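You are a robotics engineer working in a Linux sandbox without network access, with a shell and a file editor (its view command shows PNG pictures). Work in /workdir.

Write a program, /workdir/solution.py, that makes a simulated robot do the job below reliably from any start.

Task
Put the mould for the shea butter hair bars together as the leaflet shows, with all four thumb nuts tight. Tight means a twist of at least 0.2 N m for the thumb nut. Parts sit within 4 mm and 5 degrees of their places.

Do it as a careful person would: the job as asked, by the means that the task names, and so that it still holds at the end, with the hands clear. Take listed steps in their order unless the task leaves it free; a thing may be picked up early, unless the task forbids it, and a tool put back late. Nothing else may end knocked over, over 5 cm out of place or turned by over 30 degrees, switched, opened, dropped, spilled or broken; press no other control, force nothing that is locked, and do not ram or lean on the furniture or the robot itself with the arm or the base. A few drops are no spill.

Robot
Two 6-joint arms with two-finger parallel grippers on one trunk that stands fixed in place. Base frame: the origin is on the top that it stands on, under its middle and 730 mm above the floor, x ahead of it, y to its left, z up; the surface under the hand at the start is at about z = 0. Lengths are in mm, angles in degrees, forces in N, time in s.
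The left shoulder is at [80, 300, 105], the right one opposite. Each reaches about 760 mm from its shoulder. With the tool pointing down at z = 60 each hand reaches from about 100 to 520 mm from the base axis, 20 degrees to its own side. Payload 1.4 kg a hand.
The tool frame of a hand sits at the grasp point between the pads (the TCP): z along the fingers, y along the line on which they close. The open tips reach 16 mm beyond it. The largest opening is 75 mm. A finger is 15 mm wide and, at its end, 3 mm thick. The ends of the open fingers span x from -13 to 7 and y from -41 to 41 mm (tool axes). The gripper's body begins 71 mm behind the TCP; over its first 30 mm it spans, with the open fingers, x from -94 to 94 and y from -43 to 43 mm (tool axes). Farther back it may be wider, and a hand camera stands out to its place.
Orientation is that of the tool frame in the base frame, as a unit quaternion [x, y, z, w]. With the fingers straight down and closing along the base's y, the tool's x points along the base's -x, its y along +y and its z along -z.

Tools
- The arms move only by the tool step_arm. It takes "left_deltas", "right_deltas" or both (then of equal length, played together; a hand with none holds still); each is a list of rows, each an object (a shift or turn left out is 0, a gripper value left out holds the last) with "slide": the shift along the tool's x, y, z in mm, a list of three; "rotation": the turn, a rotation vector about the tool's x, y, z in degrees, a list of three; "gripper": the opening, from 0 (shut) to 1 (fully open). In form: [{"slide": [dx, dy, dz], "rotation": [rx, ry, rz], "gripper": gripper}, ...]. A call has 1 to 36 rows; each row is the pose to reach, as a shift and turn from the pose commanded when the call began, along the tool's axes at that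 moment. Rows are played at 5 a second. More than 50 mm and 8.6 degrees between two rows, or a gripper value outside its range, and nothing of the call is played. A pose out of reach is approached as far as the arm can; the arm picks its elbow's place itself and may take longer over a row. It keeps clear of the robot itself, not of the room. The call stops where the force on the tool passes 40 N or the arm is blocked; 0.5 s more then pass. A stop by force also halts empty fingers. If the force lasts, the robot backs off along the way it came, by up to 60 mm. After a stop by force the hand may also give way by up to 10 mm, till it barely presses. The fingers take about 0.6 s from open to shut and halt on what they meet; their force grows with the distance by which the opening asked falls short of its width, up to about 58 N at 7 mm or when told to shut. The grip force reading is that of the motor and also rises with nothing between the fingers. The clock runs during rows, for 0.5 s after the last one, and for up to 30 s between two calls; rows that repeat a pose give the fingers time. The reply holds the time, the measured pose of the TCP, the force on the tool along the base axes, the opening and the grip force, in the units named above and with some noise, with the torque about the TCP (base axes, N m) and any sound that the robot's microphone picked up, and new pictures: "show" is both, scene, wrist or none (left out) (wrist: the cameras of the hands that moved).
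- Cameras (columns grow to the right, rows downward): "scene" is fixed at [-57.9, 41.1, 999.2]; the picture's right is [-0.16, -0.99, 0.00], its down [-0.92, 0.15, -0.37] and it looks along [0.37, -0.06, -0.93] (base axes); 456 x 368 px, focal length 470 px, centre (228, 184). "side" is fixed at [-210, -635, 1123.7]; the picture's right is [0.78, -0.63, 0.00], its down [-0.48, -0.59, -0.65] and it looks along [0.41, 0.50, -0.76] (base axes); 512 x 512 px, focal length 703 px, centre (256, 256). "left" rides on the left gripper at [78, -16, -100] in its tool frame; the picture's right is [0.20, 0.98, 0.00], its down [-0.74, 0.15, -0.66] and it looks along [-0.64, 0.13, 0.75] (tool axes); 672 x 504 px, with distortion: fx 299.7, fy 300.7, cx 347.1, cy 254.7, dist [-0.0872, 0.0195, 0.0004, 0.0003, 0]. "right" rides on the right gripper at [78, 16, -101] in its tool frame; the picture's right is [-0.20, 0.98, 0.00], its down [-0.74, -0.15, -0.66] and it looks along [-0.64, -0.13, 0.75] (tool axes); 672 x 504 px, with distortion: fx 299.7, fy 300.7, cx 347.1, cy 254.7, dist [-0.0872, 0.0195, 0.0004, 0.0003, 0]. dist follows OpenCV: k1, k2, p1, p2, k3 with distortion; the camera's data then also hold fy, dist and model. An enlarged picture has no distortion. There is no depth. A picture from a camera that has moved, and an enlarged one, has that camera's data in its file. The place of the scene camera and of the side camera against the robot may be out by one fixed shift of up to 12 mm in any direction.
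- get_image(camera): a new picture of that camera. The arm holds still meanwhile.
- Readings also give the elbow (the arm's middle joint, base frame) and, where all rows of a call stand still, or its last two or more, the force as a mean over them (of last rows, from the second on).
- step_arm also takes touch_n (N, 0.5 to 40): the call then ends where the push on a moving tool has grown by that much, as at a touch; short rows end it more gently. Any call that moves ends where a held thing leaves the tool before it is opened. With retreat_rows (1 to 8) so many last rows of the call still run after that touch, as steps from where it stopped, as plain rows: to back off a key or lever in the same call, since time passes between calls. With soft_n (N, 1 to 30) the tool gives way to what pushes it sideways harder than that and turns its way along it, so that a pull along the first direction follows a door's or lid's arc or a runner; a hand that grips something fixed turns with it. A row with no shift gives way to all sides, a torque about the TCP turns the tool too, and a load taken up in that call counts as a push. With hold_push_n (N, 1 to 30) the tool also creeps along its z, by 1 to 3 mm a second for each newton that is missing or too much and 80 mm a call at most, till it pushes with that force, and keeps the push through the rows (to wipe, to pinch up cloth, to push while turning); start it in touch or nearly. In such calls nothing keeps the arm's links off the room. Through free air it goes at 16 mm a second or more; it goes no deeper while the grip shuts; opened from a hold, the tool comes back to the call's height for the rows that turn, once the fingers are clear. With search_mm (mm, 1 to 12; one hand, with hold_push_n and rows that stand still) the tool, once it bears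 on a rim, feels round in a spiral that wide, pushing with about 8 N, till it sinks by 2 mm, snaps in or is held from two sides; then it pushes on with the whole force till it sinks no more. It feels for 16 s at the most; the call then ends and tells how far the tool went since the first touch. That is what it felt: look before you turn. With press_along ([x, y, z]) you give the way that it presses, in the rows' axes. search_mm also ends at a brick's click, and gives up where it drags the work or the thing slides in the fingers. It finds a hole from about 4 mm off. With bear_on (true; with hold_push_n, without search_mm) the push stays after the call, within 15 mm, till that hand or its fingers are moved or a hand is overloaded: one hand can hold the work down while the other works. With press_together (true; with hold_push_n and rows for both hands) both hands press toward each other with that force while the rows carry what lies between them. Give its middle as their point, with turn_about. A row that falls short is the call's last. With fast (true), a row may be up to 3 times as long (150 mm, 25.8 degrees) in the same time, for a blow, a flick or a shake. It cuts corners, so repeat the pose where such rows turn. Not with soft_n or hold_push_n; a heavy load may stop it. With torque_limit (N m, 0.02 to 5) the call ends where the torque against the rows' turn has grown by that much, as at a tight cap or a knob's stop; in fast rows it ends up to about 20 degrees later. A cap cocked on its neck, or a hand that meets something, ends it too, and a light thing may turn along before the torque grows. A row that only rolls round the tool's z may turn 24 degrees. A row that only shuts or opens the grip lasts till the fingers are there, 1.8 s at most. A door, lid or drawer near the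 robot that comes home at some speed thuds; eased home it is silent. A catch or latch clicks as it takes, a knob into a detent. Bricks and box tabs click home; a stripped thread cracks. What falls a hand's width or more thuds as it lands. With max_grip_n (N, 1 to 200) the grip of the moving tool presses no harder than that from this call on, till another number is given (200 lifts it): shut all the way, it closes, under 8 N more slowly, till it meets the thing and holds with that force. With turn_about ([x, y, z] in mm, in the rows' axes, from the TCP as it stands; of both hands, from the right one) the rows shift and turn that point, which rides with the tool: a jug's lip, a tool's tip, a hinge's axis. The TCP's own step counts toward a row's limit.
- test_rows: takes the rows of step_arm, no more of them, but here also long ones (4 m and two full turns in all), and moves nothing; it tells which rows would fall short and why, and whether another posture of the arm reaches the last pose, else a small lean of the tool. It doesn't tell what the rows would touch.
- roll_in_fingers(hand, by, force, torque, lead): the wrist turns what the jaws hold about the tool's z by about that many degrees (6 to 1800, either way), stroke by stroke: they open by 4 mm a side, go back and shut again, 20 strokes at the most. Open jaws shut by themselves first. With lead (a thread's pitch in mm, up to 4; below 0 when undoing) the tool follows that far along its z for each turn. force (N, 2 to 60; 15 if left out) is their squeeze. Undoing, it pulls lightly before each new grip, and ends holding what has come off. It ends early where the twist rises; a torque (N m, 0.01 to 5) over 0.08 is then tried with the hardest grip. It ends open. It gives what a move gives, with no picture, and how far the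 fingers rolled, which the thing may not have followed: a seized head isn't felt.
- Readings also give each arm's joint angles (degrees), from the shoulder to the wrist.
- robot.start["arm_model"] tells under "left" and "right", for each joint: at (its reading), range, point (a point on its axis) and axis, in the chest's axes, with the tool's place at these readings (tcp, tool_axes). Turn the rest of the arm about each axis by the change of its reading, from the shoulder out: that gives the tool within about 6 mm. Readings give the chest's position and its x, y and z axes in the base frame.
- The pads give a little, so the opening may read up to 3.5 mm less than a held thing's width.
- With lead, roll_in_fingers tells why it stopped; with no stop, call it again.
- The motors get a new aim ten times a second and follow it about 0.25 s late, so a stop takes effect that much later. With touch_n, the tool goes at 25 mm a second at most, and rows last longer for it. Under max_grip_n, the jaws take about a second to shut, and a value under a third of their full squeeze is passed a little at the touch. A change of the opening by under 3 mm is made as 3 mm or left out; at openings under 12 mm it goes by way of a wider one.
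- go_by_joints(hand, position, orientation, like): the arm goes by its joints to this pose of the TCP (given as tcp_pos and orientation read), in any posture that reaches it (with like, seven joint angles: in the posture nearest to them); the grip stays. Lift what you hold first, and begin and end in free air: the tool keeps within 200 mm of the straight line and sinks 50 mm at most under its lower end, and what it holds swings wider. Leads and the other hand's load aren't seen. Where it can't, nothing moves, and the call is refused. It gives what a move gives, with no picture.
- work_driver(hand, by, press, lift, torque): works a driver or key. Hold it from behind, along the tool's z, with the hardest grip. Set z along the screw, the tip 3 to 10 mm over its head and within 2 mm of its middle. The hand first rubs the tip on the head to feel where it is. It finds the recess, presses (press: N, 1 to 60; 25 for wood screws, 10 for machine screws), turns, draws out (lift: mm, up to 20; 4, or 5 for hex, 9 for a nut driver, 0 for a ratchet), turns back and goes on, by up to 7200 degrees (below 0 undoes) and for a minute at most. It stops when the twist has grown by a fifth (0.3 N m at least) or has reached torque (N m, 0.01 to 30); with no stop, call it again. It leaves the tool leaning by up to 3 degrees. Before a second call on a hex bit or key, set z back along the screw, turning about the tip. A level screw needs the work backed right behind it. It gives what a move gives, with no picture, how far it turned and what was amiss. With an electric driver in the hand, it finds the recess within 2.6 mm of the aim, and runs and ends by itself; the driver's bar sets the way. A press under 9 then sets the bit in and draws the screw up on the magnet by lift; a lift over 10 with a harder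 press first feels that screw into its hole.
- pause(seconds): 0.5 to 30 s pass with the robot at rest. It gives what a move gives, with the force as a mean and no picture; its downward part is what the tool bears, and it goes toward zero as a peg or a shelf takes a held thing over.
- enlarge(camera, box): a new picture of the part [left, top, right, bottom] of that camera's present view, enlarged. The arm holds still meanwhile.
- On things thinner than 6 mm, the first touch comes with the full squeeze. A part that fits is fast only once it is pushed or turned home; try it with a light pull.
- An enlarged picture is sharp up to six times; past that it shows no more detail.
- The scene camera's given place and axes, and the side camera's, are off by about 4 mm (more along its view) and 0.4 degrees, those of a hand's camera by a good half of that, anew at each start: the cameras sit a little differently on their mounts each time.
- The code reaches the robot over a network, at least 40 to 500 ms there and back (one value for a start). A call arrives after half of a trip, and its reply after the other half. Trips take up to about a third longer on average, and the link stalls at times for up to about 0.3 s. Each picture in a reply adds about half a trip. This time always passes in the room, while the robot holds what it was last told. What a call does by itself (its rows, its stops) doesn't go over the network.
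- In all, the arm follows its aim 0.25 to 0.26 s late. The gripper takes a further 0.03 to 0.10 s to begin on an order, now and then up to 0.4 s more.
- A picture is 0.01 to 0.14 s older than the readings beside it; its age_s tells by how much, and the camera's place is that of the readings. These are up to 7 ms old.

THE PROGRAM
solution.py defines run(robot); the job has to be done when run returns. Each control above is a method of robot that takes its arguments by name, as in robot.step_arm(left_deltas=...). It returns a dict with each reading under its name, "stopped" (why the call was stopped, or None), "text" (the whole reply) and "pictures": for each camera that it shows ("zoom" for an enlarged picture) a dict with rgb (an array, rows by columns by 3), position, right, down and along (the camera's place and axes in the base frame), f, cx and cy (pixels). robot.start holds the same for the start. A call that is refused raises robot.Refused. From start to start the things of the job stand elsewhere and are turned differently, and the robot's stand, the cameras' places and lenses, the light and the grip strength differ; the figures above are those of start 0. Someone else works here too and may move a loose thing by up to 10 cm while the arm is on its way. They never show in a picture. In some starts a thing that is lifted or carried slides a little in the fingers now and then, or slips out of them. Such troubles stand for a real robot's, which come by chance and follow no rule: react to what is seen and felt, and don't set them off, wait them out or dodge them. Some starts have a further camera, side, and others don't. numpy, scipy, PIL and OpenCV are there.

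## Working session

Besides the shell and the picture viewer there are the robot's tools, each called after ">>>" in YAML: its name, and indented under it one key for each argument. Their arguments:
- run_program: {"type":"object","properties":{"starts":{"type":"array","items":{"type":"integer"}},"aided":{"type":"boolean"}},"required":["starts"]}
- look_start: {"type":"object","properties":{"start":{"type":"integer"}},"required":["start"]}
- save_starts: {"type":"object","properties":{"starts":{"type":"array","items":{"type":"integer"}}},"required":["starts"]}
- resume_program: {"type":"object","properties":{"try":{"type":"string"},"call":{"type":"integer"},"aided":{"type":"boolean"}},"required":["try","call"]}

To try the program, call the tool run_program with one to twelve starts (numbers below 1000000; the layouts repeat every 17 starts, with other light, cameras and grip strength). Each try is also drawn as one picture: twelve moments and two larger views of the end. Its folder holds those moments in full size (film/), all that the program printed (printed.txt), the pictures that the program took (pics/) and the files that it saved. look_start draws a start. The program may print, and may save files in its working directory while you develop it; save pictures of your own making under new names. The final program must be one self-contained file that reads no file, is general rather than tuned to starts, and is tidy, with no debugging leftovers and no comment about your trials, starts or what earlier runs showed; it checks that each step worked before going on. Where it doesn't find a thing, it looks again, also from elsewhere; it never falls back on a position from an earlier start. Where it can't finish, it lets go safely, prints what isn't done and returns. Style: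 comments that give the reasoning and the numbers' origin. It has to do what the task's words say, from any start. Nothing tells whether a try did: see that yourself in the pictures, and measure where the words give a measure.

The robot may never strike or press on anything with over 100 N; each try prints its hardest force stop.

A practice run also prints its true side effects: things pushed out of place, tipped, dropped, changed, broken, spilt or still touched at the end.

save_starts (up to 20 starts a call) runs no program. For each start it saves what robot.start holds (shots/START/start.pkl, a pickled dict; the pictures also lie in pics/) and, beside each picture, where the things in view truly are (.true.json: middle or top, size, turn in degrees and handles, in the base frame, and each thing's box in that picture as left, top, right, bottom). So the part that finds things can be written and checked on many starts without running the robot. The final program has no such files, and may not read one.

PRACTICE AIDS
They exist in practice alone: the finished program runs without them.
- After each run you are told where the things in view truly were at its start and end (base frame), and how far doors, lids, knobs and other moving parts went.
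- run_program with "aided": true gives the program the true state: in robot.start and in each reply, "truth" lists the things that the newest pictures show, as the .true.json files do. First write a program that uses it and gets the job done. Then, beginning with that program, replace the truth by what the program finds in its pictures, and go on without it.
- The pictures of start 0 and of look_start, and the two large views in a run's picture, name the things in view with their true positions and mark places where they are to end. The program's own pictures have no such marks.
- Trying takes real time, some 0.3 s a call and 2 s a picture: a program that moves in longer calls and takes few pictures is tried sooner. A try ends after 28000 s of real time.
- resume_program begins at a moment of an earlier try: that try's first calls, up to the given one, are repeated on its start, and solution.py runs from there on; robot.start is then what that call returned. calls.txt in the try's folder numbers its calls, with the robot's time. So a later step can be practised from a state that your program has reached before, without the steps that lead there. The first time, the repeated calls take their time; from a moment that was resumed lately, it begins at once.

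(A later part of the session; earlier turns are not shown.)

```bash
cd /workdir; cat src/e_arm.py src/g_plan.py
```

```text
# ----------------------------------------------------------------------------------------------
# One arm: where it truly is, the room that it takes, and how to move it in spite of its friction.
# ----------------------------------------------------------------------------------------------
FULLY_OPEN = 75.0
FINGER_TIP = 16.0
# A finger's cross-section, measured on pictures: tool z, least x, greatest x, thickness.
FINGER = np.array([(16, -6.6, 7.3, 2.8), (-12, -26.6, 7.8, 7.2), (-54, -56.5, 8.6, 24), (-70, -75, 10, 25)])


def finger_balls():
    """Balls (x, y, z, radius) that fill the finger at +y when the hand is shut."""
    balls = []
    for z in (14.3, 10, 5, -1, -8, -17, -28, -42, -59):
        low, high, thick = [np.interp(-z, -FINGER[:, 0], FINGER[:, i]) for i in (1, 2, 3)]
        balls += [(x, thick / 2, z, thick / 2) for x in np.linspace(low + thick / 2, high - thick / 2, 4)]
    return np.array(balls)


def finger_solids(side):
    """A finger for the hand's own camera, a little larger all round, so that its outline is not taken for a part's."""
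    levels = [[(x, side * y, z + 1.5 * (z > 0)) for x in (low - 1.5, high + 1.5) for y in (-1, thick + 1.5)]
              for z, low, high, thick in FINGER]
    return stacked([hull_planes(levels[0] + levels[1]), hull_planes(levels[1] + levels[2] + levels[3])])


FINGER_BALLS, FINGER_SOLIDS = finger_balls(), {side: finger_solids(side) for side in (-1, 1)}
# The gripper's body from 71 mm behind the TCP, its camera's bracket, and the motor on the roll axis at x = -44.
BODY_BALLS = np.array([(x, y, -91, 22) for x in (-72, -40, -8) for y in (-60, -20, 20, 60)]
                      + [(35, 0, -115, 24), (-44, 0, -135, 45)], float)
CAMERA_RADIUS, LINK_BALLS = 22.0, 13
BODY_SOLID = box_planes((-94, -80, -140), (13, 80, -61))[None]


def hand_balls(opening):
    finger = FINGER_BALLS + (0, opening / 2, 0, 0)
    return np.vstack([finger, finger * (1, -1, 1, 1), BODY_BALLS])


# A joint's true angle is its reading plus four terms: an offset, a sag per 300 mm of lever arm, and a give and a
# play under the motor's pull. The fifth row is the shift and tilt of the arm's foot. The guesses and their spreads
# come from comparing the readings with the hand's pictures.
ARM_ERRORS = np.array([[0, 0.5, 0.2, 0, 0, 0], [0, 0.2, 0, 1.6, 1.1, 0], [-0.1, -0.03, -0.04, -0.1, -0.1, -0.03],
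                       [-0.14, 0, 0, -0.03, -0.06, -0.03], [0, 0, -0.5, 0, -1, 0]])
ARM_SPREADS = np.array([[0.9, 0.7, 0.6, 1.9, 1.7, 2.5], [0, 0.4, 0.4, 1, 1, 0.3], [0.05, 0.02, 0.03, 0.05, 0.05, 0.04],
                        [0.07, 0.01, 0.01, 0.05, 0.06, 0.05], [4.5, 4.5, 2, 0.25, 0.45, 0]])
UNEXPLAINED = np.array([0.8, 0.8, 0.8, 0.2, 0.2, 0.2])    # what those terms leave; it changes over some 150 mm
# A moving joint trails its aim by a friction band that widens with the load; apart from that it hangs off its aim
# by a bias. Per joint: band, band per 300 mm of lever arm, bias, bias per 300 mm. They are learnt as the arm moves.
TRAIL = np.array([[0.7, 0, 0, 0], [0.45, 1.05, 0, 0], [0.5, 0.7, 0, 0], [1.25, 0.3, 0, 0], [1.15, 0.3, 0, 0], [1.05, 0, 0, 0]])


class Arm:
    """A member of the filter like a frame: its slots hold the joints' errors, and the tool's frame rides on it."""

    def __init__(self, robot, world, name):
        self.robot, self.world, self.name = robot, world, name
        self.kinematics = Kinematics(robot.start["arm_model"][name], np.array(robot.start["chest position"]))
        self.errors, self.slots = ARM_ERRORS, world.enrol(self, ARM_SPREADS.ravel())
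        self.foot = pose((*self.kinematics.base, 0))
        self.trail, self.trail_doubt = TRAIL.copy(), np.tile(np.diag([0.3, 0.3, 0.3, 0.3]) ** 2, (6, 1, 1))
        self.aim, self.aim_known, self.held = self.kinematics.zero, False, None
        self.note(robot.start)
        self.tool = Frame(world, self, np.eye(4), UNEXPLAINED)
        picture = robot.start["pictures"][name]
        self.camera = Frame(world, self.tool, inverse(self.read_pose) @ camera_pose(picture), [1.5, 1.5, 3, 0.16, 0.16, 0.16])
        self.first_view = View(picture, self.camera)
        outline = Thing(world, name)    # the open fingers in the first picture tell how the camera sits on its mount
        outline.put(self.tool, np.eye(4), np.zeros(6))
        measure(world, self.first_view, [outline])
        TRACE("say", f"mount {self.camera.local[:3, 3]} match {outline.match:.2f}")  # DBG
        self.post = self.aside()    # where it waits while the other arm works
        world.arms.append(self)

    # Where it is
    def note(self, reply):
        """Takes in the readings. The TCP's is finer (0.1 mm) than the joints' (0.04 degrees), so both are used."""
        self.reply, self.opening = reply, reply[self.name + "_width"]
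        position = np.array(reply[self.name + "_tcp_pos"])
        turn = Rotation.from_quat(reply[self.name + "_orientation"]).as_rotvec(degrees=True)
        self.read_pose = pose(position, turn)
        q = np.array(reply[self.name + "_joint angles"])[Kinematics.REAL]
        J = jacobian(self.kinematics.chain(q), position)[:3]
        miss = position - self.kinematics.forward(q)[:3, 3]
        self.reading = q + J.T @ np.linalg.solve(J @ J.T + (0.1 / 0.04) ** 2 * np.eye(3), miss)
        lead = np.clip(self.aim - self.reading, -5, 5)
        self.terms = np.array([np.ones(6), self.levers(q), lead, np.tanh(lead / 0.25)])
        self.correct(self.errors, np.zeros(self.errors.size))

    def levers(self, q):
        """The lever arm of the hand's weight about each joint, in units of 300 mm."""
        T, points, axes = self.kinematics.chain(q)
        weight = T[..., :3, :3] @ (-30, 0, -100) + T[..., :3, 3]
        return -cross(axes, weight[..., None, :] - points)[..., 2] / 300

    def state(self):
        return self.errors

    def correct(self, errors, by):
        self.errors = errors + by.reshape(errors.shape)
        self.q = self.reading + (self.errors[:4] * self.terms).sum(0)
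        self.stand = self.foot @ pose(self.errors[4, :3], self.errors[4, 3:]) @ shifted(np.eye(4), -self.foot[:3, 3])
        self.links = self.chain(self.q)

    def chain(self, q):
        T, points, axes = self.kinematics.chain(q)
        return self.stand @ T, apply(self.stand, points), axes @ self.stand[:3, :3].T

    def pose(self):
        return self.links[0]

    def motion(self):
        G = np.zeros((6, len(self.world.doubt)))
        J = jacobian(self.links, np.zeros(3)) * np.c_[[1, 1, 1] + [math.radians(1)] * 3]
        G[:, self.slots] = np.hstack([J * term for term in self.terms] + [own_motion(self.foot)])
        return G

    def posture(self, T):
        """The true joint angles for a tool pose, or for a stack of them."""
        return self.kinematics.solve(inverse(self.stand) @ T @ inverse(self.tool.local))

    def tool_at(self, q):
        return self.chain(q)[0] @ self.tool.local

    def as_read(self, q):
        return q - self.errors[0] - self.errors[1] * self.levers(q)

    def leeway(self, q):
        """Degrees to the nearest end of a joint's range; -99 out of reach. A nearly straight elbow counts as one."""
        q = self.as_read(q)
        low = np.maximum(self.kinematics.low, [-180, -180, 28, -180, 0, -180])
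        return np.nan_to_num(np.minimum(q - low, self.kinematics.high - q).min(-1), nan=-99)

    def balls(self, q, opening, extra=np.zeros((0, 4))):
        """Centres and radii of balls that fill the hand, further balls in the tool's frame, and the arm's links."""
        T, points, _ = self.chain(q)
        hand = np.vstack([hand_balls(opening), (*self.camera.local[:3, 3] - 7 * UP, CAMERA_RADIUS), extra])
        shares = np.array([0.25, 0.5, 0.75, 1])[:, None]
        links = [points[..., i:i + 1, :] * (1 - shares) + points[..., i + 1:i + 2, :] * shares for i in (1, 2, 3)]
        centres = np.concatenate([apply(T @ self.tool.local, hand[:, :3])] + links + [points[..., 5:, :]], -2)
        return centres, np.r_[hand[:, 3], np.full(LINK_BALLS, 48.0)]

    def hides(self, camera, points):
        eye = camera.pose()[:3, 3]
        rays = (points - eye) / np.linalg.norm(points - eye, axis=1)[:, None]
        if camera is not self.camera:
            centres, radii = self.balls(self.q, self.opening)
            along = rays @ (centres - eye).T
            return ((along > 0) & (along < np.linalg.norm(points - eye, axis=1)[:, None] + radii)
                    & (((centres - eye) ** 2).sum(1) - along ** 2 < (radii + 4) ** 2)).any(1)
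        back = inverse(self.tool.pose())
        eye, far = apply(back, eye), apply(back, eye + 400 * rays)
        out = blocked(eye, far, BODY_SOLID)
        for side, solids in FINGER_SOLIDS.items():
            jaw = np.array([0, side * self.opening / 2, 0])
            out |= blocked(eye - jaw, far - jaw, solids)
        return out

    def view(self, points=None):
        """A picture from the hand's camera; of these points (base frame), an enlarged one."""
        if points is None:
            return View(self.robot.get_image(camera=self.name)["pictures"][self.name], self.camera)
        whole = self.first_view
        pixels, size = whole.project(apply(inverse(self.camera.pose()), points)), np.array([whole.width, whole.height])
        half = np.clip(np.ptp(pixels, axis=0) / 2 + 8, size / 10, size / 2)    # no more than five times
        middle = np.clip((pixels.min(0) + pixels.max(0)) / 2, half, size - half)
        box = np.r_[middle - half, middle + half].round().astype(int).tolist()
        return View(self.robot.enlarge(camera=self.name, box=box)["pictures"]["zoom"], self.camera)

    # How it moves
    def moved(self, reply, way):
        """Takes in a reply after a way of so many mm. What the model leaves unexplained fades and is drawn anew."""
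        for arm in self.world.arms:    # an arm at rest creeps by millimetres
            arm.note(reply)
        kept, slots = math.exp(-way / 150), self.tool.slots
        self.tool.local = blend(np.eye(4), self.tool.local, kept)
        self.world.doubt[slots, :] *= kept
        self.world.doubt[:, slots] *= kept
        self.tool.loosen(UNEXPLAINED * math.sqrt(1.12 - kept ** 2))
        TRACE("move", self)  # DBG

    def regain(self):
        """Rows count from the commanded pose, which no reading tells. go_by_joints sets it to a known one."""
        if not self.aim_known:
            aim = self.within_range(self.reading)
            T = self.kinematics.forward(aim)
            reply = self.robot.go_by_joints(hand=self.name, position=T[:3, 3].tolist(),
                                            orientation=Rotation.from_matrix(T[:3, :3]).as_quat().tolist())
            self.aim, self.aim_known = aim, True
            self.moved(reply, 5)

    def within_range(self, aims):
        """The robot cuts an aim off about a degree before the end of a joint's range."""
        return np.clip(aims, self.kinematics.low + 1.4, self.kinematics.high - 1.4)

    def deltas(self, aims, opening):
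        """The rows that lead from the first of these aims through the others."""
        poses = self.kinematics.forward(aims)
        steps = inverse(poses[0]) @ poses[1:]
        grip = {} if opening is None else {"gripper": min(1.0, opening / FULLY_OPEN)}
        return {self.name + "_deltas": [{"slide": step[:3, 3].tolist(), "rotation": turn.tolist(), **grip}
                                        for step, turn in zip(steps, turn_of(steps))]}

    def allowed(self, postures, opening):
        """Whether the robot would go through these postures; it keeps a wide berth of its own body."""
        self.regain()
        high = self.drawn_in(postures[0][0] * self.kinematics.signs[0], 300, 250)
        aims = np.vstack([np.linspace(self.aim, high, 8), np.linspace(high, self.as_read(postures[0]), 6)[1:-1],
                          self.as_read(np.array(postures))])
        try:
            return "short" not in self.robot.test_rows(**self.deltas(self.within_range(aims), opening))["text"]
        except self.robot.Refused:
            return True

    def play(self, aims, opening=None, **options):
        """Sends the motors through these aims, a row each, with rows put between where a step would be refused."""
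        rows, stride = [self.aim], 3 if options.get("fast") else 1
        for aim in self.within_range(np.array(aims)):
            distance, angle = gap(self.kinematics.forward(rows[-1]), self.kinematics.forward(aim))
            rows += list(np.linspace(rows[-1], aim, 2 + int(max(distance / 47, angle / 8.1) / stride))[1:])
        for first in range(1, len(rows), 36):
            part = np.array(rows[first - 1:first + 36])
            reply = self.robot.step_arm(**self.deltas(part, opening), **options)
            distance, angle = gap(*self.kinematics.forward(part[[0, -1]]))
            self.aim = part[-1]
            if reply["stopped"] or "short" in reply["text"]:
                self.interrupted(reply, distance + 2 * angle)
                raise Stopped(f"the {self.name} arm stopped: {reply['stopped'] or 'it fell short'}")
            self.moved(reply, distance + 2 * angle)

    def interrupted(self, reply, way):
        """After a call that ended by itself, the aim is about where the arm is."""
        self.aim, self.aim_known = np.array(reply[self.name + "_joint angles"])[Kinematics.REAL], False
        self.moved(reply, way)

    def trail_terms(self, q, senses):
        levers = self.levers(q)
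        return np.stack([senses, senses * np.abs(levers), np.ones_like(levers), levers], -1)

    def aims_for(self, q, senses):
        """The aims at which the joints, moving in these senses (0: at rest), come to be at q."""
        return self.as_read(q) + (self.trail_terms(q, senses) * self.trail).sum(-1)

    def follow(self, path, opening=None, free=True, **options):
        """Goes through these postures, a row each. Every moving joint is aimed ahead by its friction band; at the
        end the aims go back to the middle of the bands, where friction holds the joints still."""
        path = np.vstack([self.q, path])
        steps = np.diff(path, axis=0)
        senses = np.sign(steps) * (np.abs(steps) > 0.02 * np.abs(steps).max(1)[:, None]) * (np.abs(steps).sum(0) > 0.12)
        aims = self.aims_for(path[1:], senses)
        self.play([self.aims_for(path[0], 0.8 * senses[0]), *aims, aims[-1], self.aims_for(path[-1], np.zeros(6))],
                  opening, **options)
        last_run = (steps * np.cumprod((senses == senses[-1])[::-1], axis=0)[::-1]).sum(0)
        TRACE("follow", self, path[-1], senses[-1], last_run)  # DBG
        if free:
            terms, misses = self.trail_terms(path[-1], senses[-1]), path[-1] - self.q
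            for j in np.flatnonzero((np.abs(last_run) > 0.8) & (senses[-1] != 0) & (np.abs(misses) < 1.5)
                                    & (self.within_range(aims[-1]) == aims[-1])):
                doubt = self.trail_doubt[j] + 0.03 ** 2 * np.eye(4)
                gain = doubt @ terms[j] / (terms[j] @ doubt @ terms[j] + 0.15 ** 2)    # joints stop 0.15 degrees apart
                self.trail[j] += gain * misses[j]
                self.trail_doubt[j] = doubt - np.outer(gain, terms[j] @ doubt)

    def go(self, postures, step=36.0, opening=None, free=True):
        """Goes by the joints through these postures, step mm (or a sixth as many degrees) a row, and eases to a stop."""
        path = [self.q]
        for i, q in enumerate(postures):
            distance, angle = gap(self.tool_at(path[-1]), self.tool_at(q))
            rows = max(distance, 5 * angle, 6 * np.abs(q - path[-1]).max()) / step
            shares = np.linspace(0, 1, 2 + int(rows))[1:]
            if i == len(postures) - 1:
                shares = np.r_[shares[:-1], 1 - np.array([0.45, 0.15, 0]) * shares[0]]
            path += list(path[-1] + shares[:, None] * (q - path[-1]))
        self.follow(path[1:], opening, free)

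    def straight(self, T, step=12.0, opening=None, free=True):
        start = self.tool.pose()
        shares = np.linspace(0, 1, 2 + int(gap(start, T)[0] / step))[1:]
        postures = self.posture(np.array([blend(start, T, share) for share in shares]))
        if np.isnan(postures).any():
            raise Trouble(f"out of the {self.name} arm's reach")
        self.go(postures, 1.05 * step, opening, free)

    def nudge(self, by):
        """Turns joints by a fraction of a degree. They would stick and then jump, so they are swung to and fro
        about the goal, less each time; that leaves them within about 0.15 degrees of it."""
        q, senses = self.q + by, np.sign(by)
        swings = np.repeat([1.45, -1.28, 1.14, -1.0, 0.85], 2)
        self.play([self.aims_for(q, swing * senses) for swing in (*swings, 0)])

    def grip(self, opening, force=200):
        self.play([self.aim] * (4 if force == 200 else 6), opening, max_grip_n=force)

    def drawn_in(self, bearing, radius=240.0, height=190.0):
        """A posture with the hand close to the arm's base and high enough to carry any part over all others."""
        turned = flat_pose(*self.kinematics.base, 0, bearing)
        return self.kinematics.solve(turned @ pose((radius, 0, height), (0, 162, 0)))

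    def aside(self, bearing=95.0, *place):
        """Drawn in and turned by so much toward the arm's own side."""
        return self.drawn_in(bearing * np.sign(self.kinematics.base[1]), *place)


def camera_pose(picture):
    return pose(picture["position"], turn_of(np.c_[picture["right"], picture["down"], picture["along"]]))


# ----------------------------------------------------------------------------------------------
# Planning: how a hand can take a part, and by which way it goes.
# ----------------------------------------------------------------------------------------------
CARRY_HEIGHT = 108.0    # 20 mm above a nut that stands on its stud
CARRY_MARGIN = 18.0     # the arm cuts corners by about that much
# Where the fingertips go on a part: along it, and above its underside. On a cross divider they stay on the tab,
# above the long divider, or beside the tab, in the cell between that divider and the wall.
FINGER_PLACES = {"wall": [(x, 25) for x in (0, 20, -20, 45, -45)], "end": [(x, 29) for x in (0, 16, -16)],
                 "long": [(x, 28) for x in (20, -20)], "cross": [(0, 47), (24, 32), (-24, 32)],
                 "bar": [(x, 3) for x in (0, 18, -18, 36, -36)], "nut": [(0, 3)]}
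PAD_X = -2.0    # the middle of a finger's width, 7 mm up from its tip


class Grasps:
    """The tool's poses in a part's frame: across its thickness, either way round, upright or leaning along it."""

    def __init__(self, kind):
        size, rows = SHAPES[kind].size, []
        for yaw, lean, (along, height) in itertools.product(range(0, 360, 20 if kind == "nut" else 180),
                                                            range(-50, 41, 10), FINGER_PLACES[kind]):
            G = flat_pose(0, 0, 0, yaw) @ pose(turn=(0, 180 - lean, 0))
            *tips, pad = apply(G, [(x, 0, FINGER_TIP) for x in (*FINGER[0, 1:3], PAD_X)])
            G = shifted(G, (along - pad[0], -pad[1], height - min(tip[2] for tip in tips)))
            # A positive lean brings the hand's camera down, from where it judges distances less well.
            cost = (lean / (18 if lean > 0 else 30)) ** 2 + (7 * along / size[0]) ** 2
            rows.append((G, cost, size[2] - height + 8, kind != "nut" or lean == 0))
        # rise: up to where the tips are 8 mm over the part. final: a nut has to be held straight to be turned.
        self.poses, self.costs, self.rises, self.final = [np.array(column) for column in zip(*rows)]


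GRASPS = {kind: Grasps(kind) for kind in FINGER_PLACES}


def hull_points(shape):
    """Points at most 20 mm apart on and in the boxes that a thing takes up."""
    return np.vstack([middle + np.array(list(itertools.product(*[np.linspace(-h, h, 2 + int(h / 10)) for h in half])))
                      for middle, half in shape.room])


class Room:
    """All that one arm has to keep clear of, as boxes. For planning, the other arm is taken to be at its post."""

    def __init__(self, arm, without=(), loaded=True, planning=False):
        self.arm, world = arm, arm.world
        boxes = [(pose((0, 0, 500)), (28, 28, 500))]    # the camera's pole
        for other in world.arms:
            boxes.append((pose((*other.kinematics.base, 0)), (36, 100, 8)))    # the plate that it stands on
            if other is not arm:
                q = other.post if planning else other.q
                links = other.balls(q, 0)[0][-LINK_BALLS::2]
                boxes += [(pose(centre), (48, 48, 48)) for centre in [(*other.kinematics.base, 60), *links]]
                boxes.append((other.tool_at(q) @ pose((0, 0, -70)), (105, 90, 95)))    # its hand
        boxes += [(thing.pose() @ pose(middle), half) for thing in world.present()
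                  if thing not in without and thing is not arm.held for middle, half in thing.shape.room]
        backs = inverse(np.array([T for T, _ in boxes])).astype(np.float32)
        self.turns, self.shifts = backs[:, :3, :3].reshape(-1, 3).T, backs[:, :3, 3].ravel()
        self.halves = np.array([half for _, half in boxes], np.float32).ravel()
        self.load = np.zeros((0, 4))
        if arm.held and loaded:
            points = apply(arm.held.local, hull_points(arm.held.shape))
            self.load = np.c_[points, np.zeros(len(points))]

    def distances(self, points):
        """From each point to the nearest box."""
        outside = np.maximum(np.abs(points.astype(np.float32) @ self.turns + self.shifts) - self.halves, 0) ** 2
        return np.sqrt((outside[..., 0::3] + outside[..., 1::3] + outside[..., 2::3]).min(-1))

    def clearance(self, q, opening):
        """For each posture, three gaps: from the arm with its load to the boxes, from the hand with its load to
        the arm's own foot, shoulder and upper arm, and down to the table."""
        centres, radii = self.arm.balls(q, opening, self.load)
        hand, points = centres[..., :-LINK_BALLS, None, :], self.arm.chain(q)[1]
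        foot, shoulder, elbow = points[..., 0, :], points[..., 1, :], points[..., 2, :]
        own = np.stack([foot - 30 * UP, foot] + [shoulder + share * (elbow - shoulder) for share in (0, 0.15, 0.3)], -2)
        # The radii are those within which the robot refuses to move its hand, as test_rows tells them.
        own = np.linalg.norm(hand - own[..., None, :, :], axis=-1) - (52, 52, 53, 34, 30)
        return ((self.distances(centres) - radii).min(-1), (own.min(-1) - radii[:-LINK_BALLS]).min(-1),
                (centres[..., 2] - radii).min(-1))

    def strain(self, q, opening):
        """What each posture costs: nothing well inside the joints' ranges and far from all things, infinity at them."""
        leeway = self.arm.leeway(q)
        costs, fit = np.full(leeway.shape, np.inf), leeway > 2
        if fit.any():
            things, own, _ = self.clearance(q[fit], opening)
            sums = 6 * ramp(leeway[fit], 9, 2) ** 2 + 6 * ramp(things, 10, 0) ** 2 + 12 * ramp(own, 20, -25) ** 2
            costs[fit] = np.where((things > 0.5) & (own > -25), sums, np.inf)
        return costs

    def costs(self, kind, tools, rise):
        """What each of these tool poses on a part costs, if the hand has to stay straight for rise mm above it."""
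        postures = self.arm.posture(np.array([tools, shifted(tools, np.multiply.outer(rise, UP))]))
        postures[:, self.arm.leeway(postures).min(0) <= 2] = np.nan
        reach = np.linalg.norm(tools[..., :2, 3] - self.arm.kinematics.base, axis=-1)    # friction shows more far out
        return self.strain(postures, SHAPES[kind].size[1] + 6).max(0) + (reach / 400) ** 4

    def column(self, T, opening):
        """Postures above a tool pose, 15 mm apart, up to the height for carrying. They go straight up as far as may
        be: higher up the wrist cannot keep the tool upright, and beside the shoulder the hand has to move outward."""
        arm, postures = self.arm, []
        leans, outs = np.array(list(itertools.product((0, 2, 4, 7, 11), (0, 6, 14, 24, -6, -14)))).T
        while len(postures) < 16:
            outward = unit((T[:3, 3] - (*arm.kinematics.base, 0)) * (1, 1, 0))
            options = np.array([pose(T[:3, 3] + 15 * UP + out * outward, lean * cross(outward, UP)) @ shifted(T, -T[:3, 3])
                                for lean, out in zip(leans, outs)])
            q = arm.posture(options)
            things, own, height = np.nan_to_num(self.clearance(q, opening))
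            costs = (np.maximum(4 - arm.leeway(q), 0) ** 2 + np.maximum(12 - own, 0) / 4 + 2 * np.maximum(3 - things, 0)
                     + leans / 8 + np.abs(outs) / 8 * (1 if postures else 4))
            best = np.argmin(costs)
            if arm.leeway(q[best]) < 0:
                break
            T = options[best]
            postures.append(q[best])
            if height[best] > CARRY_HEIGHT:
                break
        if not postures:
            raise Trouble(f"the {arm.name} arm has no room to rise there")
        return postures

    def way(self, goal, opening):
        """Postures that lead from where the arm is to the goal: straight by the joints, or else with the hand drawn in."""
        arm, ends = self.arm, np.array([self.arm.q, goal])
        wanted = np.minimum(CARRY_MARGIN, np.min(self.clearance(ends, opening), 1) - 1)
        bearings = ends[:, 0] * arm.kinematics.signs[0]
        ways = [[]]
        for radius, height in ((240, 190), (300, 250), (220, 270)):
            first, last = [np.r_[arm.drawn_in(b, radius, height)[:5], q[5]] for b, q in zip(bearings, ends)]
            ways += [[(first + last) / 2], [first], [last], [first, last]]
        best, least_lack = None, 12.0
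        for vias in ways:
            path = np.array([ends[0], *vias, goal])
            samples = np.vstack([np.linspace(a, b, 2 + int(np.abs(b - a).max() / 2)) for a, b in zip(path, path[1:])])
            lack = (wanted - np.min(self.clearance(samples, opening), 1)).max()
            if lack < least_lack:
                best, least_lack = list(path[1:]), lack
            if lack <= 0:
                break
        if best is None:
            raise Trouble(f"the {arm.name} arm has no free way")
        return best

    def opening_for(self, kind, T):
        """An opening that leaves the fingers as much room toward the part as toward its neighbours, 3 to 9 mm a side."""
        narrow = SHAPES[kind].size[1] + 6
        fingers = hand_balls(narrow)[:2 * len(FINGER_BALLS)]
        gap_then = (self.distances(apply(T, fingers[:, :3])) - fingers[:, 3]).min()
        return max(14.0, narrow + float(np.clip(gap_then - 3, 0, 12)))
```

```bash
cd /workdir; cat src/h_survey.py src/f_find.py
```

```text
# ----------------------------------------------------------------------------------------------
# The bench: the things on it, and looking for them.
# ----------------------------------------------------------------------------------------------
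TABLE = (-120, -800), (760, 950)                  # the corners of all that the arms could reach
IN_RACK = [0.8, 0.4, 0.2, 1.2, 0.2, 0.4]          # a part's play in its slot
# Bearing and radius of the hands while the fixed cameras look. Behind the robot they hide least; what they do
# hide shows in one of the other stances.
STANCES = [(140, 400), (95, 240), (30, 200)]
# Points that span the room over the base in which the parts go in.
WORK_ROOM = np.array(list(itertools.product((-120, 0, 120), (-75, 0, 75), (0, 130))))


class Bench:
    def __init__(self, robot):
        self.robot, self.world = robot, World()
        self.arms = [Arm(robot, self.world, name) for name in ("left", "right")]
        self.cameras = {name: Frame(self.world, None, camera_pose(picture), [8, 8, 10, 0.45, 0.45, 0.45])
                        for name, picture in robot.start["pictures"].items() if name in ("scene", "side")}
        self.leaflets = [Thing(self.world, "leaflet") for _ in range(2)]    # another job's leaflet stands beside ours
        self.block, self.base = Thing(self.world, "block"), Thing(self.world, "base")
        self.parts = [Thing(self.world, kind) for kind, _ in RACK]
        for part, (_, slot) in zip(self.parts, RACK):
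            part.put(self.block, slot, IN_RACK)
        self.parts += [Thing(self.world, kind) for kind in ["wall"] * 2 + ["bar"] * 2 + ["nut"] * 4]
        self.overview, self.watched = None, None

    def riders(self, thing):
        return [part for part in self.parts if part.parent is thing]

    def missing(self):
        return [t for t in [self.block, self.base] + self.parts if not t.known and t.parent is None]

    def rise(self, arm):
        """Lifts a hand, with what it holds, to the height for carrying."""
        arm.regain()
        room = Room(arm)
        if room.clearance(arm.q, arm.opening)[2] < CARRY_HEIGHT - 12:
            arm.go(room.column(arm.tool.pose(), arm.opening))

    def travel(self, arm, goal, opening=None):
        self.rise(arm)
        arm.go(Room(arm).way(goal, max(arm.opening, opening or 0)), opening=opening)

    def other(self, arm):
        return self.arms[arm is self.arms[0]]

    def withdraw(self, arm, goal):
        """Sends an arm to wait in this posture, with its fingers nearly shut. Returns whether it had to move."""
        away = np.abs(goal - arm.q).max() > 8
        if away:
            self.travel(arm, goal, 14)
        return away

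    def lookout(self, arm):
        """A posture from which a hand's camera overlooks the mould while the other arm works there. The working
        hand's own camera sees too little of the base, past the part that it holds, to judge how far off it is."""
        room, middle, lens = Room(arm, planning=True), self.base.middle(), arm.first_view

        def costs(q):
            cameras, balls = arm.tool_at(q) @ arm.camera.local, arm.balls(q, 0)[0]
            seen = apply(inverse(cameras), apply(self.base.pose(), WORK_ROOM))
            # The shut fingers stand in the picture like a roof, with its ridge 60 px above the middle.
            across, down = np.moveaxis(lens.project(seen) - lens.centre, -1, 0)
            unseen = np.max([abs(across) - 295, abs(down) - 225, np.minimum(down + 75, 175) - abs(across)], (0, 2))
            rays, links = middle - cameras[:, :3, 3], balls[:, -LINK_BALLS:] - cameras[:, None, :3, 3]
            far = np.linalg.norm(rays, axis=1)
            in_sight = np.einsum("nij,nj->ni", links, rays / far[:, None]) > 0.85 * np.linalg.norm(links, axis=2)
            things, own, height = room.clearance(q, 0)
            to_mould, to_other = [np.linalg.norm(balls[..., :2] - point, axis=2).min(1)
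                                  for point in (middle[:2], self.other(arm).kinematics.base)]
            faults = (np.maximum(unseen, 0) / 60 + in_sight.any(1) + ramp(things, 70, 0) * 3 + ramp(own, 30, 0)
                      + ramp(height, 150, 0) * 6 + ramp(arm.leeway(q), 8, 0) + ramp(to_mould, 300, 0) ** 2 * 6
                      + ramp(to_other, 570, 300) ** 2 * 3 + ramp(-rays[:, 2] / far, 0.45, 0) ** 2 * 4)
            return 10 * faults + (far / 500) ** 2 + (((q - arm.aside(30)) / 200) ** 2).sum(1)

        tries, spread = arm.aside(30)[None], np.array([45, 20, 20, 30, 40, 70])
        for count in (3000, 1000, 600, 400):
            tries = np.repeat(tries, count // len(tries), 0)
            tries = arm.within_range(tries + spread * self.world.random.normal(size=tries.shape))
            tries, spread = tries[np.argsort(costs(tries))[:20]], spread / 2.5
        return tries[0]

    def choose_posts(self):
        """Chooses where each arm waits, anew if the mould has been moved."""
        if self.watched is None or max(gap(self.watched, self.base.pose())) > 25:
            self.watched = self.base.pose()
            for arm in self.arms:
                arm.post = self.lookout(arm)

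    def park(self):
        """The first move, made before anything is known: up and inward, which is away from all that stands here."""
        for arm in self.arms:
            arm.regain()
            arm.go([np.r_[arm.drawn_in(arm.q[0] * arm.kinematics.signs[0])[:5], arm.q[5]], arm.aside(STANCES[0][0])])

    def find_missing(self, view, low, high):
        for thing in self.missing():
            find(self.world, view, thing, self.riders(thing), [at_rest(thing.kind)], low, high)
        TRACE("view", self, view, "find")  # DBG

    def survey(self):
        """Looks for all that is not known: with the fixed cameras first, then with each hand's all round its arm."""
        for stance in STANCES:
            for arm in self.arms:
                self.withdraw(arm, arm.aside(*stance))
            for name, camera in self.cameras.items():
                view = whole_view(self.robot, name, camera)
                if self.overview is None:
                    self.overview = view
                    for leaflet in self.leaflets:
                        find(self.world, view, leaflet, [], [at_rest("leaflet", (LEAFLET_SLOPE, 0, 0))], *TABLE)
                        leaflet.known &= leaflet.pose()[0, 2] < -0.7    # a leaflet faces the robot
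                else:
                    measure(self.world, view, self.world.present())
                self.find_missing(view, *TABLE)
                if not self.missing():
                    return
        for arm, other in (self.arms, self.arms[::-1]):
            self.withdraw(other, other.aside())
            for bearing in math.copysign(1, arm.kinematics.base[1]) * np.arange(-60, 101, 40):
                turned = flat_pose(*arm.kinematics.base, 0, bearing)
                self.travel(arm, arm.posture(turned @ pose((210, 0, 160), (0, 178, 0))))
                view, middle = self.look(arm), apply(turned, (320, 0, 0))[:2]
                self.find_missing(view, middle - 240, middle + 240)
                if not self.missing():
                    return
        raise Trouble("not found: " + ", ".join(t.kind for t in self.missing()))

    def look_at_load(self, arm, view):
        """If what a hand holds has slid in the fingers, takes that in."""
        world, part = self.world, arm.held
        saved, before = world.save(), part.local
        part.loosen([6, 0, 6, 0, 6, 0])
        measure(world, view, [part])
        distance, angle = gap(before, part.local)
        TRACE("say", f"in hand {distance:.1f} mm {angle:.1f} deg, match {part.match:.2f}")  # DBG
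        if not part.agrees() or (distance < 2 and angle < 2):
            world.restore(saved)
        part.loosen([0.3, 0.02, 0.3, 0.02, 0.3, 0.02])

    def look(self, arm):
        """Measures all that a hand's camera shows."""
        view = arm.view()
        if arm.held:
            self.look_at_load(arm, view)
        measure(self.world, view, [t for t in self.world.present() if t.kind != "leaflet"])
        TRACE("view", self, view, arm.name)  # DBG
        return view

    def sight(self, arm, thing):
        """Measures a thing with a hand's camera. If someone has moved it, looks for it: close by, then within
        the 100 mm that it may have gone and as far again as it is long, then all over the bench."""
        view = self.look(arm)
        if most_agree(thing.family()):
            return
        loose = thing.parent or thing
        loose.shove(8, 5)
        measure(self.world, view, loose.family())
        TRACE("view", self, view, "again")  # DBG
        if most_agree(thing.family()):
            return
        middle = loose.middle()[:2]
        find(self.world, view, loose, self.riders(loose), [at_rest(loose.kind)], middle - 150, middle + 150)
        TRACE("view", self, view, "refind")  # DBG
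        raise Trouble(f"the {loose.kind} is not where it was")

    def check(self, arm, part):
        """Measures the mould and a part on or over it with the cameras of both hands. Returns whether one picture
        shows both where they are thought to be: only that proves how they stand to each other."""
        watcher, mould = self.other(arm), [t for t in self.base.family() if t is not part]
        own = arm.view()
        if arm.held:
            self.look_at_load(arm, own)
        watched = watcher.view(apply(self.base.pose(), WORK_ROOM))
        watcher.tool.loosen([2, 2, 2, 0.4, 0.4, 0.4])
        saved = self.world.save()
        for doubt in (0, 1):
            arm.tool.loosen(doubt * np.array([8, 8, 8, 1.5, 1.5, 1.5]))
            self.base.shove(4 * doubt, 2 * doubt)
            seen = []
            for view in (watched, own):
                measure(self.world, view, mould + [part])
                TRACE("view", self, view, "own" if view is own else "watch")  # DBG
                seen.append((most_agree(mould), part.agrees()))
            if (True, True) in seen:
                return True
            self.world.restore(saved)
        if not seen[0][0]:
            self.sight(watcher, self.base)
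        return False


# ----------------------------------------------------------------------------------------------
# Finding a thing whose place is not known.
# ----------------------------------------------------------------------------------------------
HALF_TURN = flat_pose(0, 0, 0, 180)


def at_rest(kind, turn=(0, 0, 0)):
    """The pose of a thing that is turned like this and rests on the table with its middle over the origin."""
    shape, T = SHAPES[kind], pose(turn=turn)
    return shifted(T, np.abs(T[2, :3]) @ shape.size / 2 * UP - T[:3, :3] @ shape.middle)


def top_face(kind, rest):
    """Of the face that shows most from above: its middle, points on its rim, the rim's way and its outward
    normal at each, and the face's two sizes."""
    shape = SHAPES[kind]
    axis = int(np.argmax(np.abs(rest[2, :3]) / shape.size))
    (a, b), (u, v) = np.delete(shape.size, axis), np.delete(rest[:3, :3], axis, 1).T
    middle = apply(rest, shape.middle) + rest[:3, axis] * math.copysign(shape.size[axis] / 2, rest[2, axis])
    if kind == "nut" and axis == 2:
        outward = np.array([math.cos(t) * u + math.sin(t) * v for t in np.radians(np.arange(0, 360, 30))])
        return middle, middle + a / 2 * outward, cross(UP, outward), outward, (a, b)
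    rim = [(middle + side * out * far / 2 + share * way * length, way, side * out)
           for way, length, out, far in ((u, a, v, b), (v, b, u, a)) for side in (-1, 1)
           for share in np.linspace(-0.5, 0.5, 2 * int(np.clip(length / 25, 2, 7)) + 1)[1::2]]
    return (middle, *np.transpose(rim, (1, 0, 2)), (a, b))


def sweep(world, view, kind, rest, low, high):
    """Lays a thing's top face all over this stretch of the table, at all turns. Returns (score, pose) for the
    places where its colour is inside and not outside and there are edges along its rim, the best first."""
    middle, rim, ways, outward, sizes = top_face(kind, rest)
    colour, back = SHAPES[kind].colour, inverse(view.camera.pose())
    points = np.vstack([rim, rim + 4 * ways, rim - min(8, min(sizes) / 3) * outward, rim + 8 * outward]).astype(np.float32)
    step = float(np.clip(min(sizes) / 2.5, 8, 16))
    turn_step = min(360.0, math.degrees(step / (max(sizes) / 2)))
    places = np.stack(np.meshgrid(*[np.arange(a, b, step) for a, b in zip(low, high)]), -1).reshape(-1, 2)
    seen = apply(back, np.c_[places, np.zeros(len(places))] + middle)
    keep = view.shows(seen, -20)
    scale = view.focal[0] / np.median(seen[keep, 2]) if keep.any() else 1.0
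    maps = view.maps([colour], max(1.5, 0.6 * step * scale))
    places = places[keep & (look_up(maps, DIRECTIONS, np.clip(view.project(seen), 12, (view.width - 12, view.height - 12))) > 0.25)]
    yaws = [0] if kind == "nut" and rest[2, 2] ** 2 > 0.5 else np.arange(0, 180 if abs(rest[2, :3]).max() > 0.99 else 360, turn_step)
    tries = np.array([(x, y, yaw) for yaw in yaws for x, y in places], np.float32).reshape(-1, 3)

    def score(some):
        flat = (points[:, 0] + 1j * points[:, 1]) * np.exp(1j * np.radians(some[:, 2:])) + some[:, :1] + 1j * some[:, 1:2]
        where = np.stack([flat.real, flat.imag, np.broadcast_to(points[:, 2], flat.shape)], -1)
        on, ahead, inside, outside = np.split(view.project(apply(back, where)), 4, 1)
        edges = look_up(maps, (direction_bin(ahead - on) + DIRECTIONS // 2) % DIRECTIONS, on).mean(1)
        inside, outside = look_up(maps, DIRECTIONS, inside).mean(1), look_up(maps, DIRECTIONS, outside).mean(1)
        return inside * (2 * edges + (0 if colour == "grey" else 1 - outside))

    def best_apart(distance, most):
        scores = np.concatenate([score(tries[i:i + 4000]) for i in range(0, len(tries), 4000)])
        order, chosen = np.argsort(-scores)[:3000], []
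        while len(order) and len(chosen) < most:
            chosen.append(order[0])
            order = order[np.linalg.norm(tries[order, :2] - tries[order[0], :2], axis=1) > distance]
        return tries[chosen], scores[chosen]

    if not len(tries):
        return []
    for share in (0.5, 0.25):
        tries = np.repeat(best_apart(2 * share * step, 60)[0], 40, 0)
        tries = tries + share * world.random.normal(size=tries.shape) * (step, step, turn_step * (len(yaws) > 1))
        maps = view.maps([colour], max(1.5, 0.6 * share * step * scale))
    return [(s, flat_pose(x, y, 0, yaw) @ rest) for (x, y, yaw), s in zip(*best_apart(0.8 * min(sizes) + 5, 30))]


def taken(world, view, T, shape):
    """Whether a thing with this pose would be inside or behind one that is known already."""
    middle = apply(T, shape.middle)
    for other in world.present():
        inside = np.abs(apply(inverse(other.pose()), middle) - other.shape.middle) < other.shape.size / 2 + (5, 5, 12)
        if inside.all():
            return True
    return world.hidden(view, (middle + np.abs(T[2, :3]) @ shape.size / 2 * UP)[None])[0]


def face_grooves(world, view, thing):
    """Turns a wall round if the picture has the grooves' mouths along the other edge of its top. They differ in
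    colour from the top beside them; plain wood does not. Returns whether it turned the wall."""
    notches = np.array(thing.shape.notches)
    rows = np.array([notches * (side, side, 1) + (x, 0, 0.2) for side in (1, -1) for x in (0, -9, 9)])
    where = apply(thing.pose(), rows)
    seen = apply(inverse(view.camera.pose()), where)
    clear = (view.shows(seen) & ~world.hidden(view, where.reshape(-1, 3)).reshape(rows.shape[:2])).reshape(2, 3, -1).all(1)
    if not clear.any(1).all():
        return False
    logs = np.log(view.read(view.smooth, view.project(seen)) + 10).reshape(2, 3, -1, 3)
    contrast = np.linalg.norm(logs[:, 0] - logs[:, 1:].mean(1), axis=-1)
    own, other = (contrast * clear).sum(1) / clear.sum(1)
    TRACE("grooves", thing.kind, own, other)  # DBG
    if other > 1.5 * own + 0.03:
        thing.turn_round()
        return True
    return False


def find(world, view, thing, riders, rests, low, high):
    """Searches the picture for a thing between these corners of the table, and checks the likeliest places with
    the whole shape and what rides on it. Returns whether it was found."""
    for member in [thing] + riders:
        member.known = False
    guesses = [guess for rest in rests for guess in sweep(world, view, thing.kind, rest, low, high)]
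    guesses = [T for _, T in sorted(guesses, key=lambda g: -g[0]) if not taken(world, view, T, thing.shape)][:5]
    saved, best, best_state = world.save(), 0.5, None    # wrong places score below 0.45, right ones above 0.6
    for T in guesses:
        for turned in (T, T @ HALF_TURN) if riders else (T,):
            thing.lie(turned, 5, 4)
            for rider in riders:
                rider.known = True
            measure(world, view, [thing] + riders)
            if thing.agrees() and thing.shape.notches and face_grooves(world, view, thing):
                measure(world, view, [thing])
            seen = [t for t in [thing] + riders if t.in_view()]
            quality = np.mean([t.match * min(1.0, t.fill / 0.7) for t in seen]) if thing.agrees() else 0
            TRACE("guess", thing.kind, thing.pose(), thing.count, thing.match, thing.fill, quality)  # DBG
            if quality > best:
                best, best_state = quality, world.save()
            world.restore(saved)
        if best > 0.7:
            break
    world.restore(best_state or saved)
    for member in [thing] + riders:
        member.known = best_state is not None
    return thing.known


def whole_view(robot, name, camera):
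    """A fixed camera's picture at twice its size, put together from four enlarged quarters."""
    height, width = robot.start["pictures"][name]["rgb"].shape[:2]
    tiles = [[robot.enlarge(camera=name, box=[left, top, left + width // 2, top + height // 2])["pictures"]["zoom"]
              for left in (0, width // 2)] for top in (0, height // 2)]
    return View({**tiles[0][0], "rgb": np.vstack([np.hstack([tile["rgb"] for tile in row]) for row in tiles])}, camera)
```

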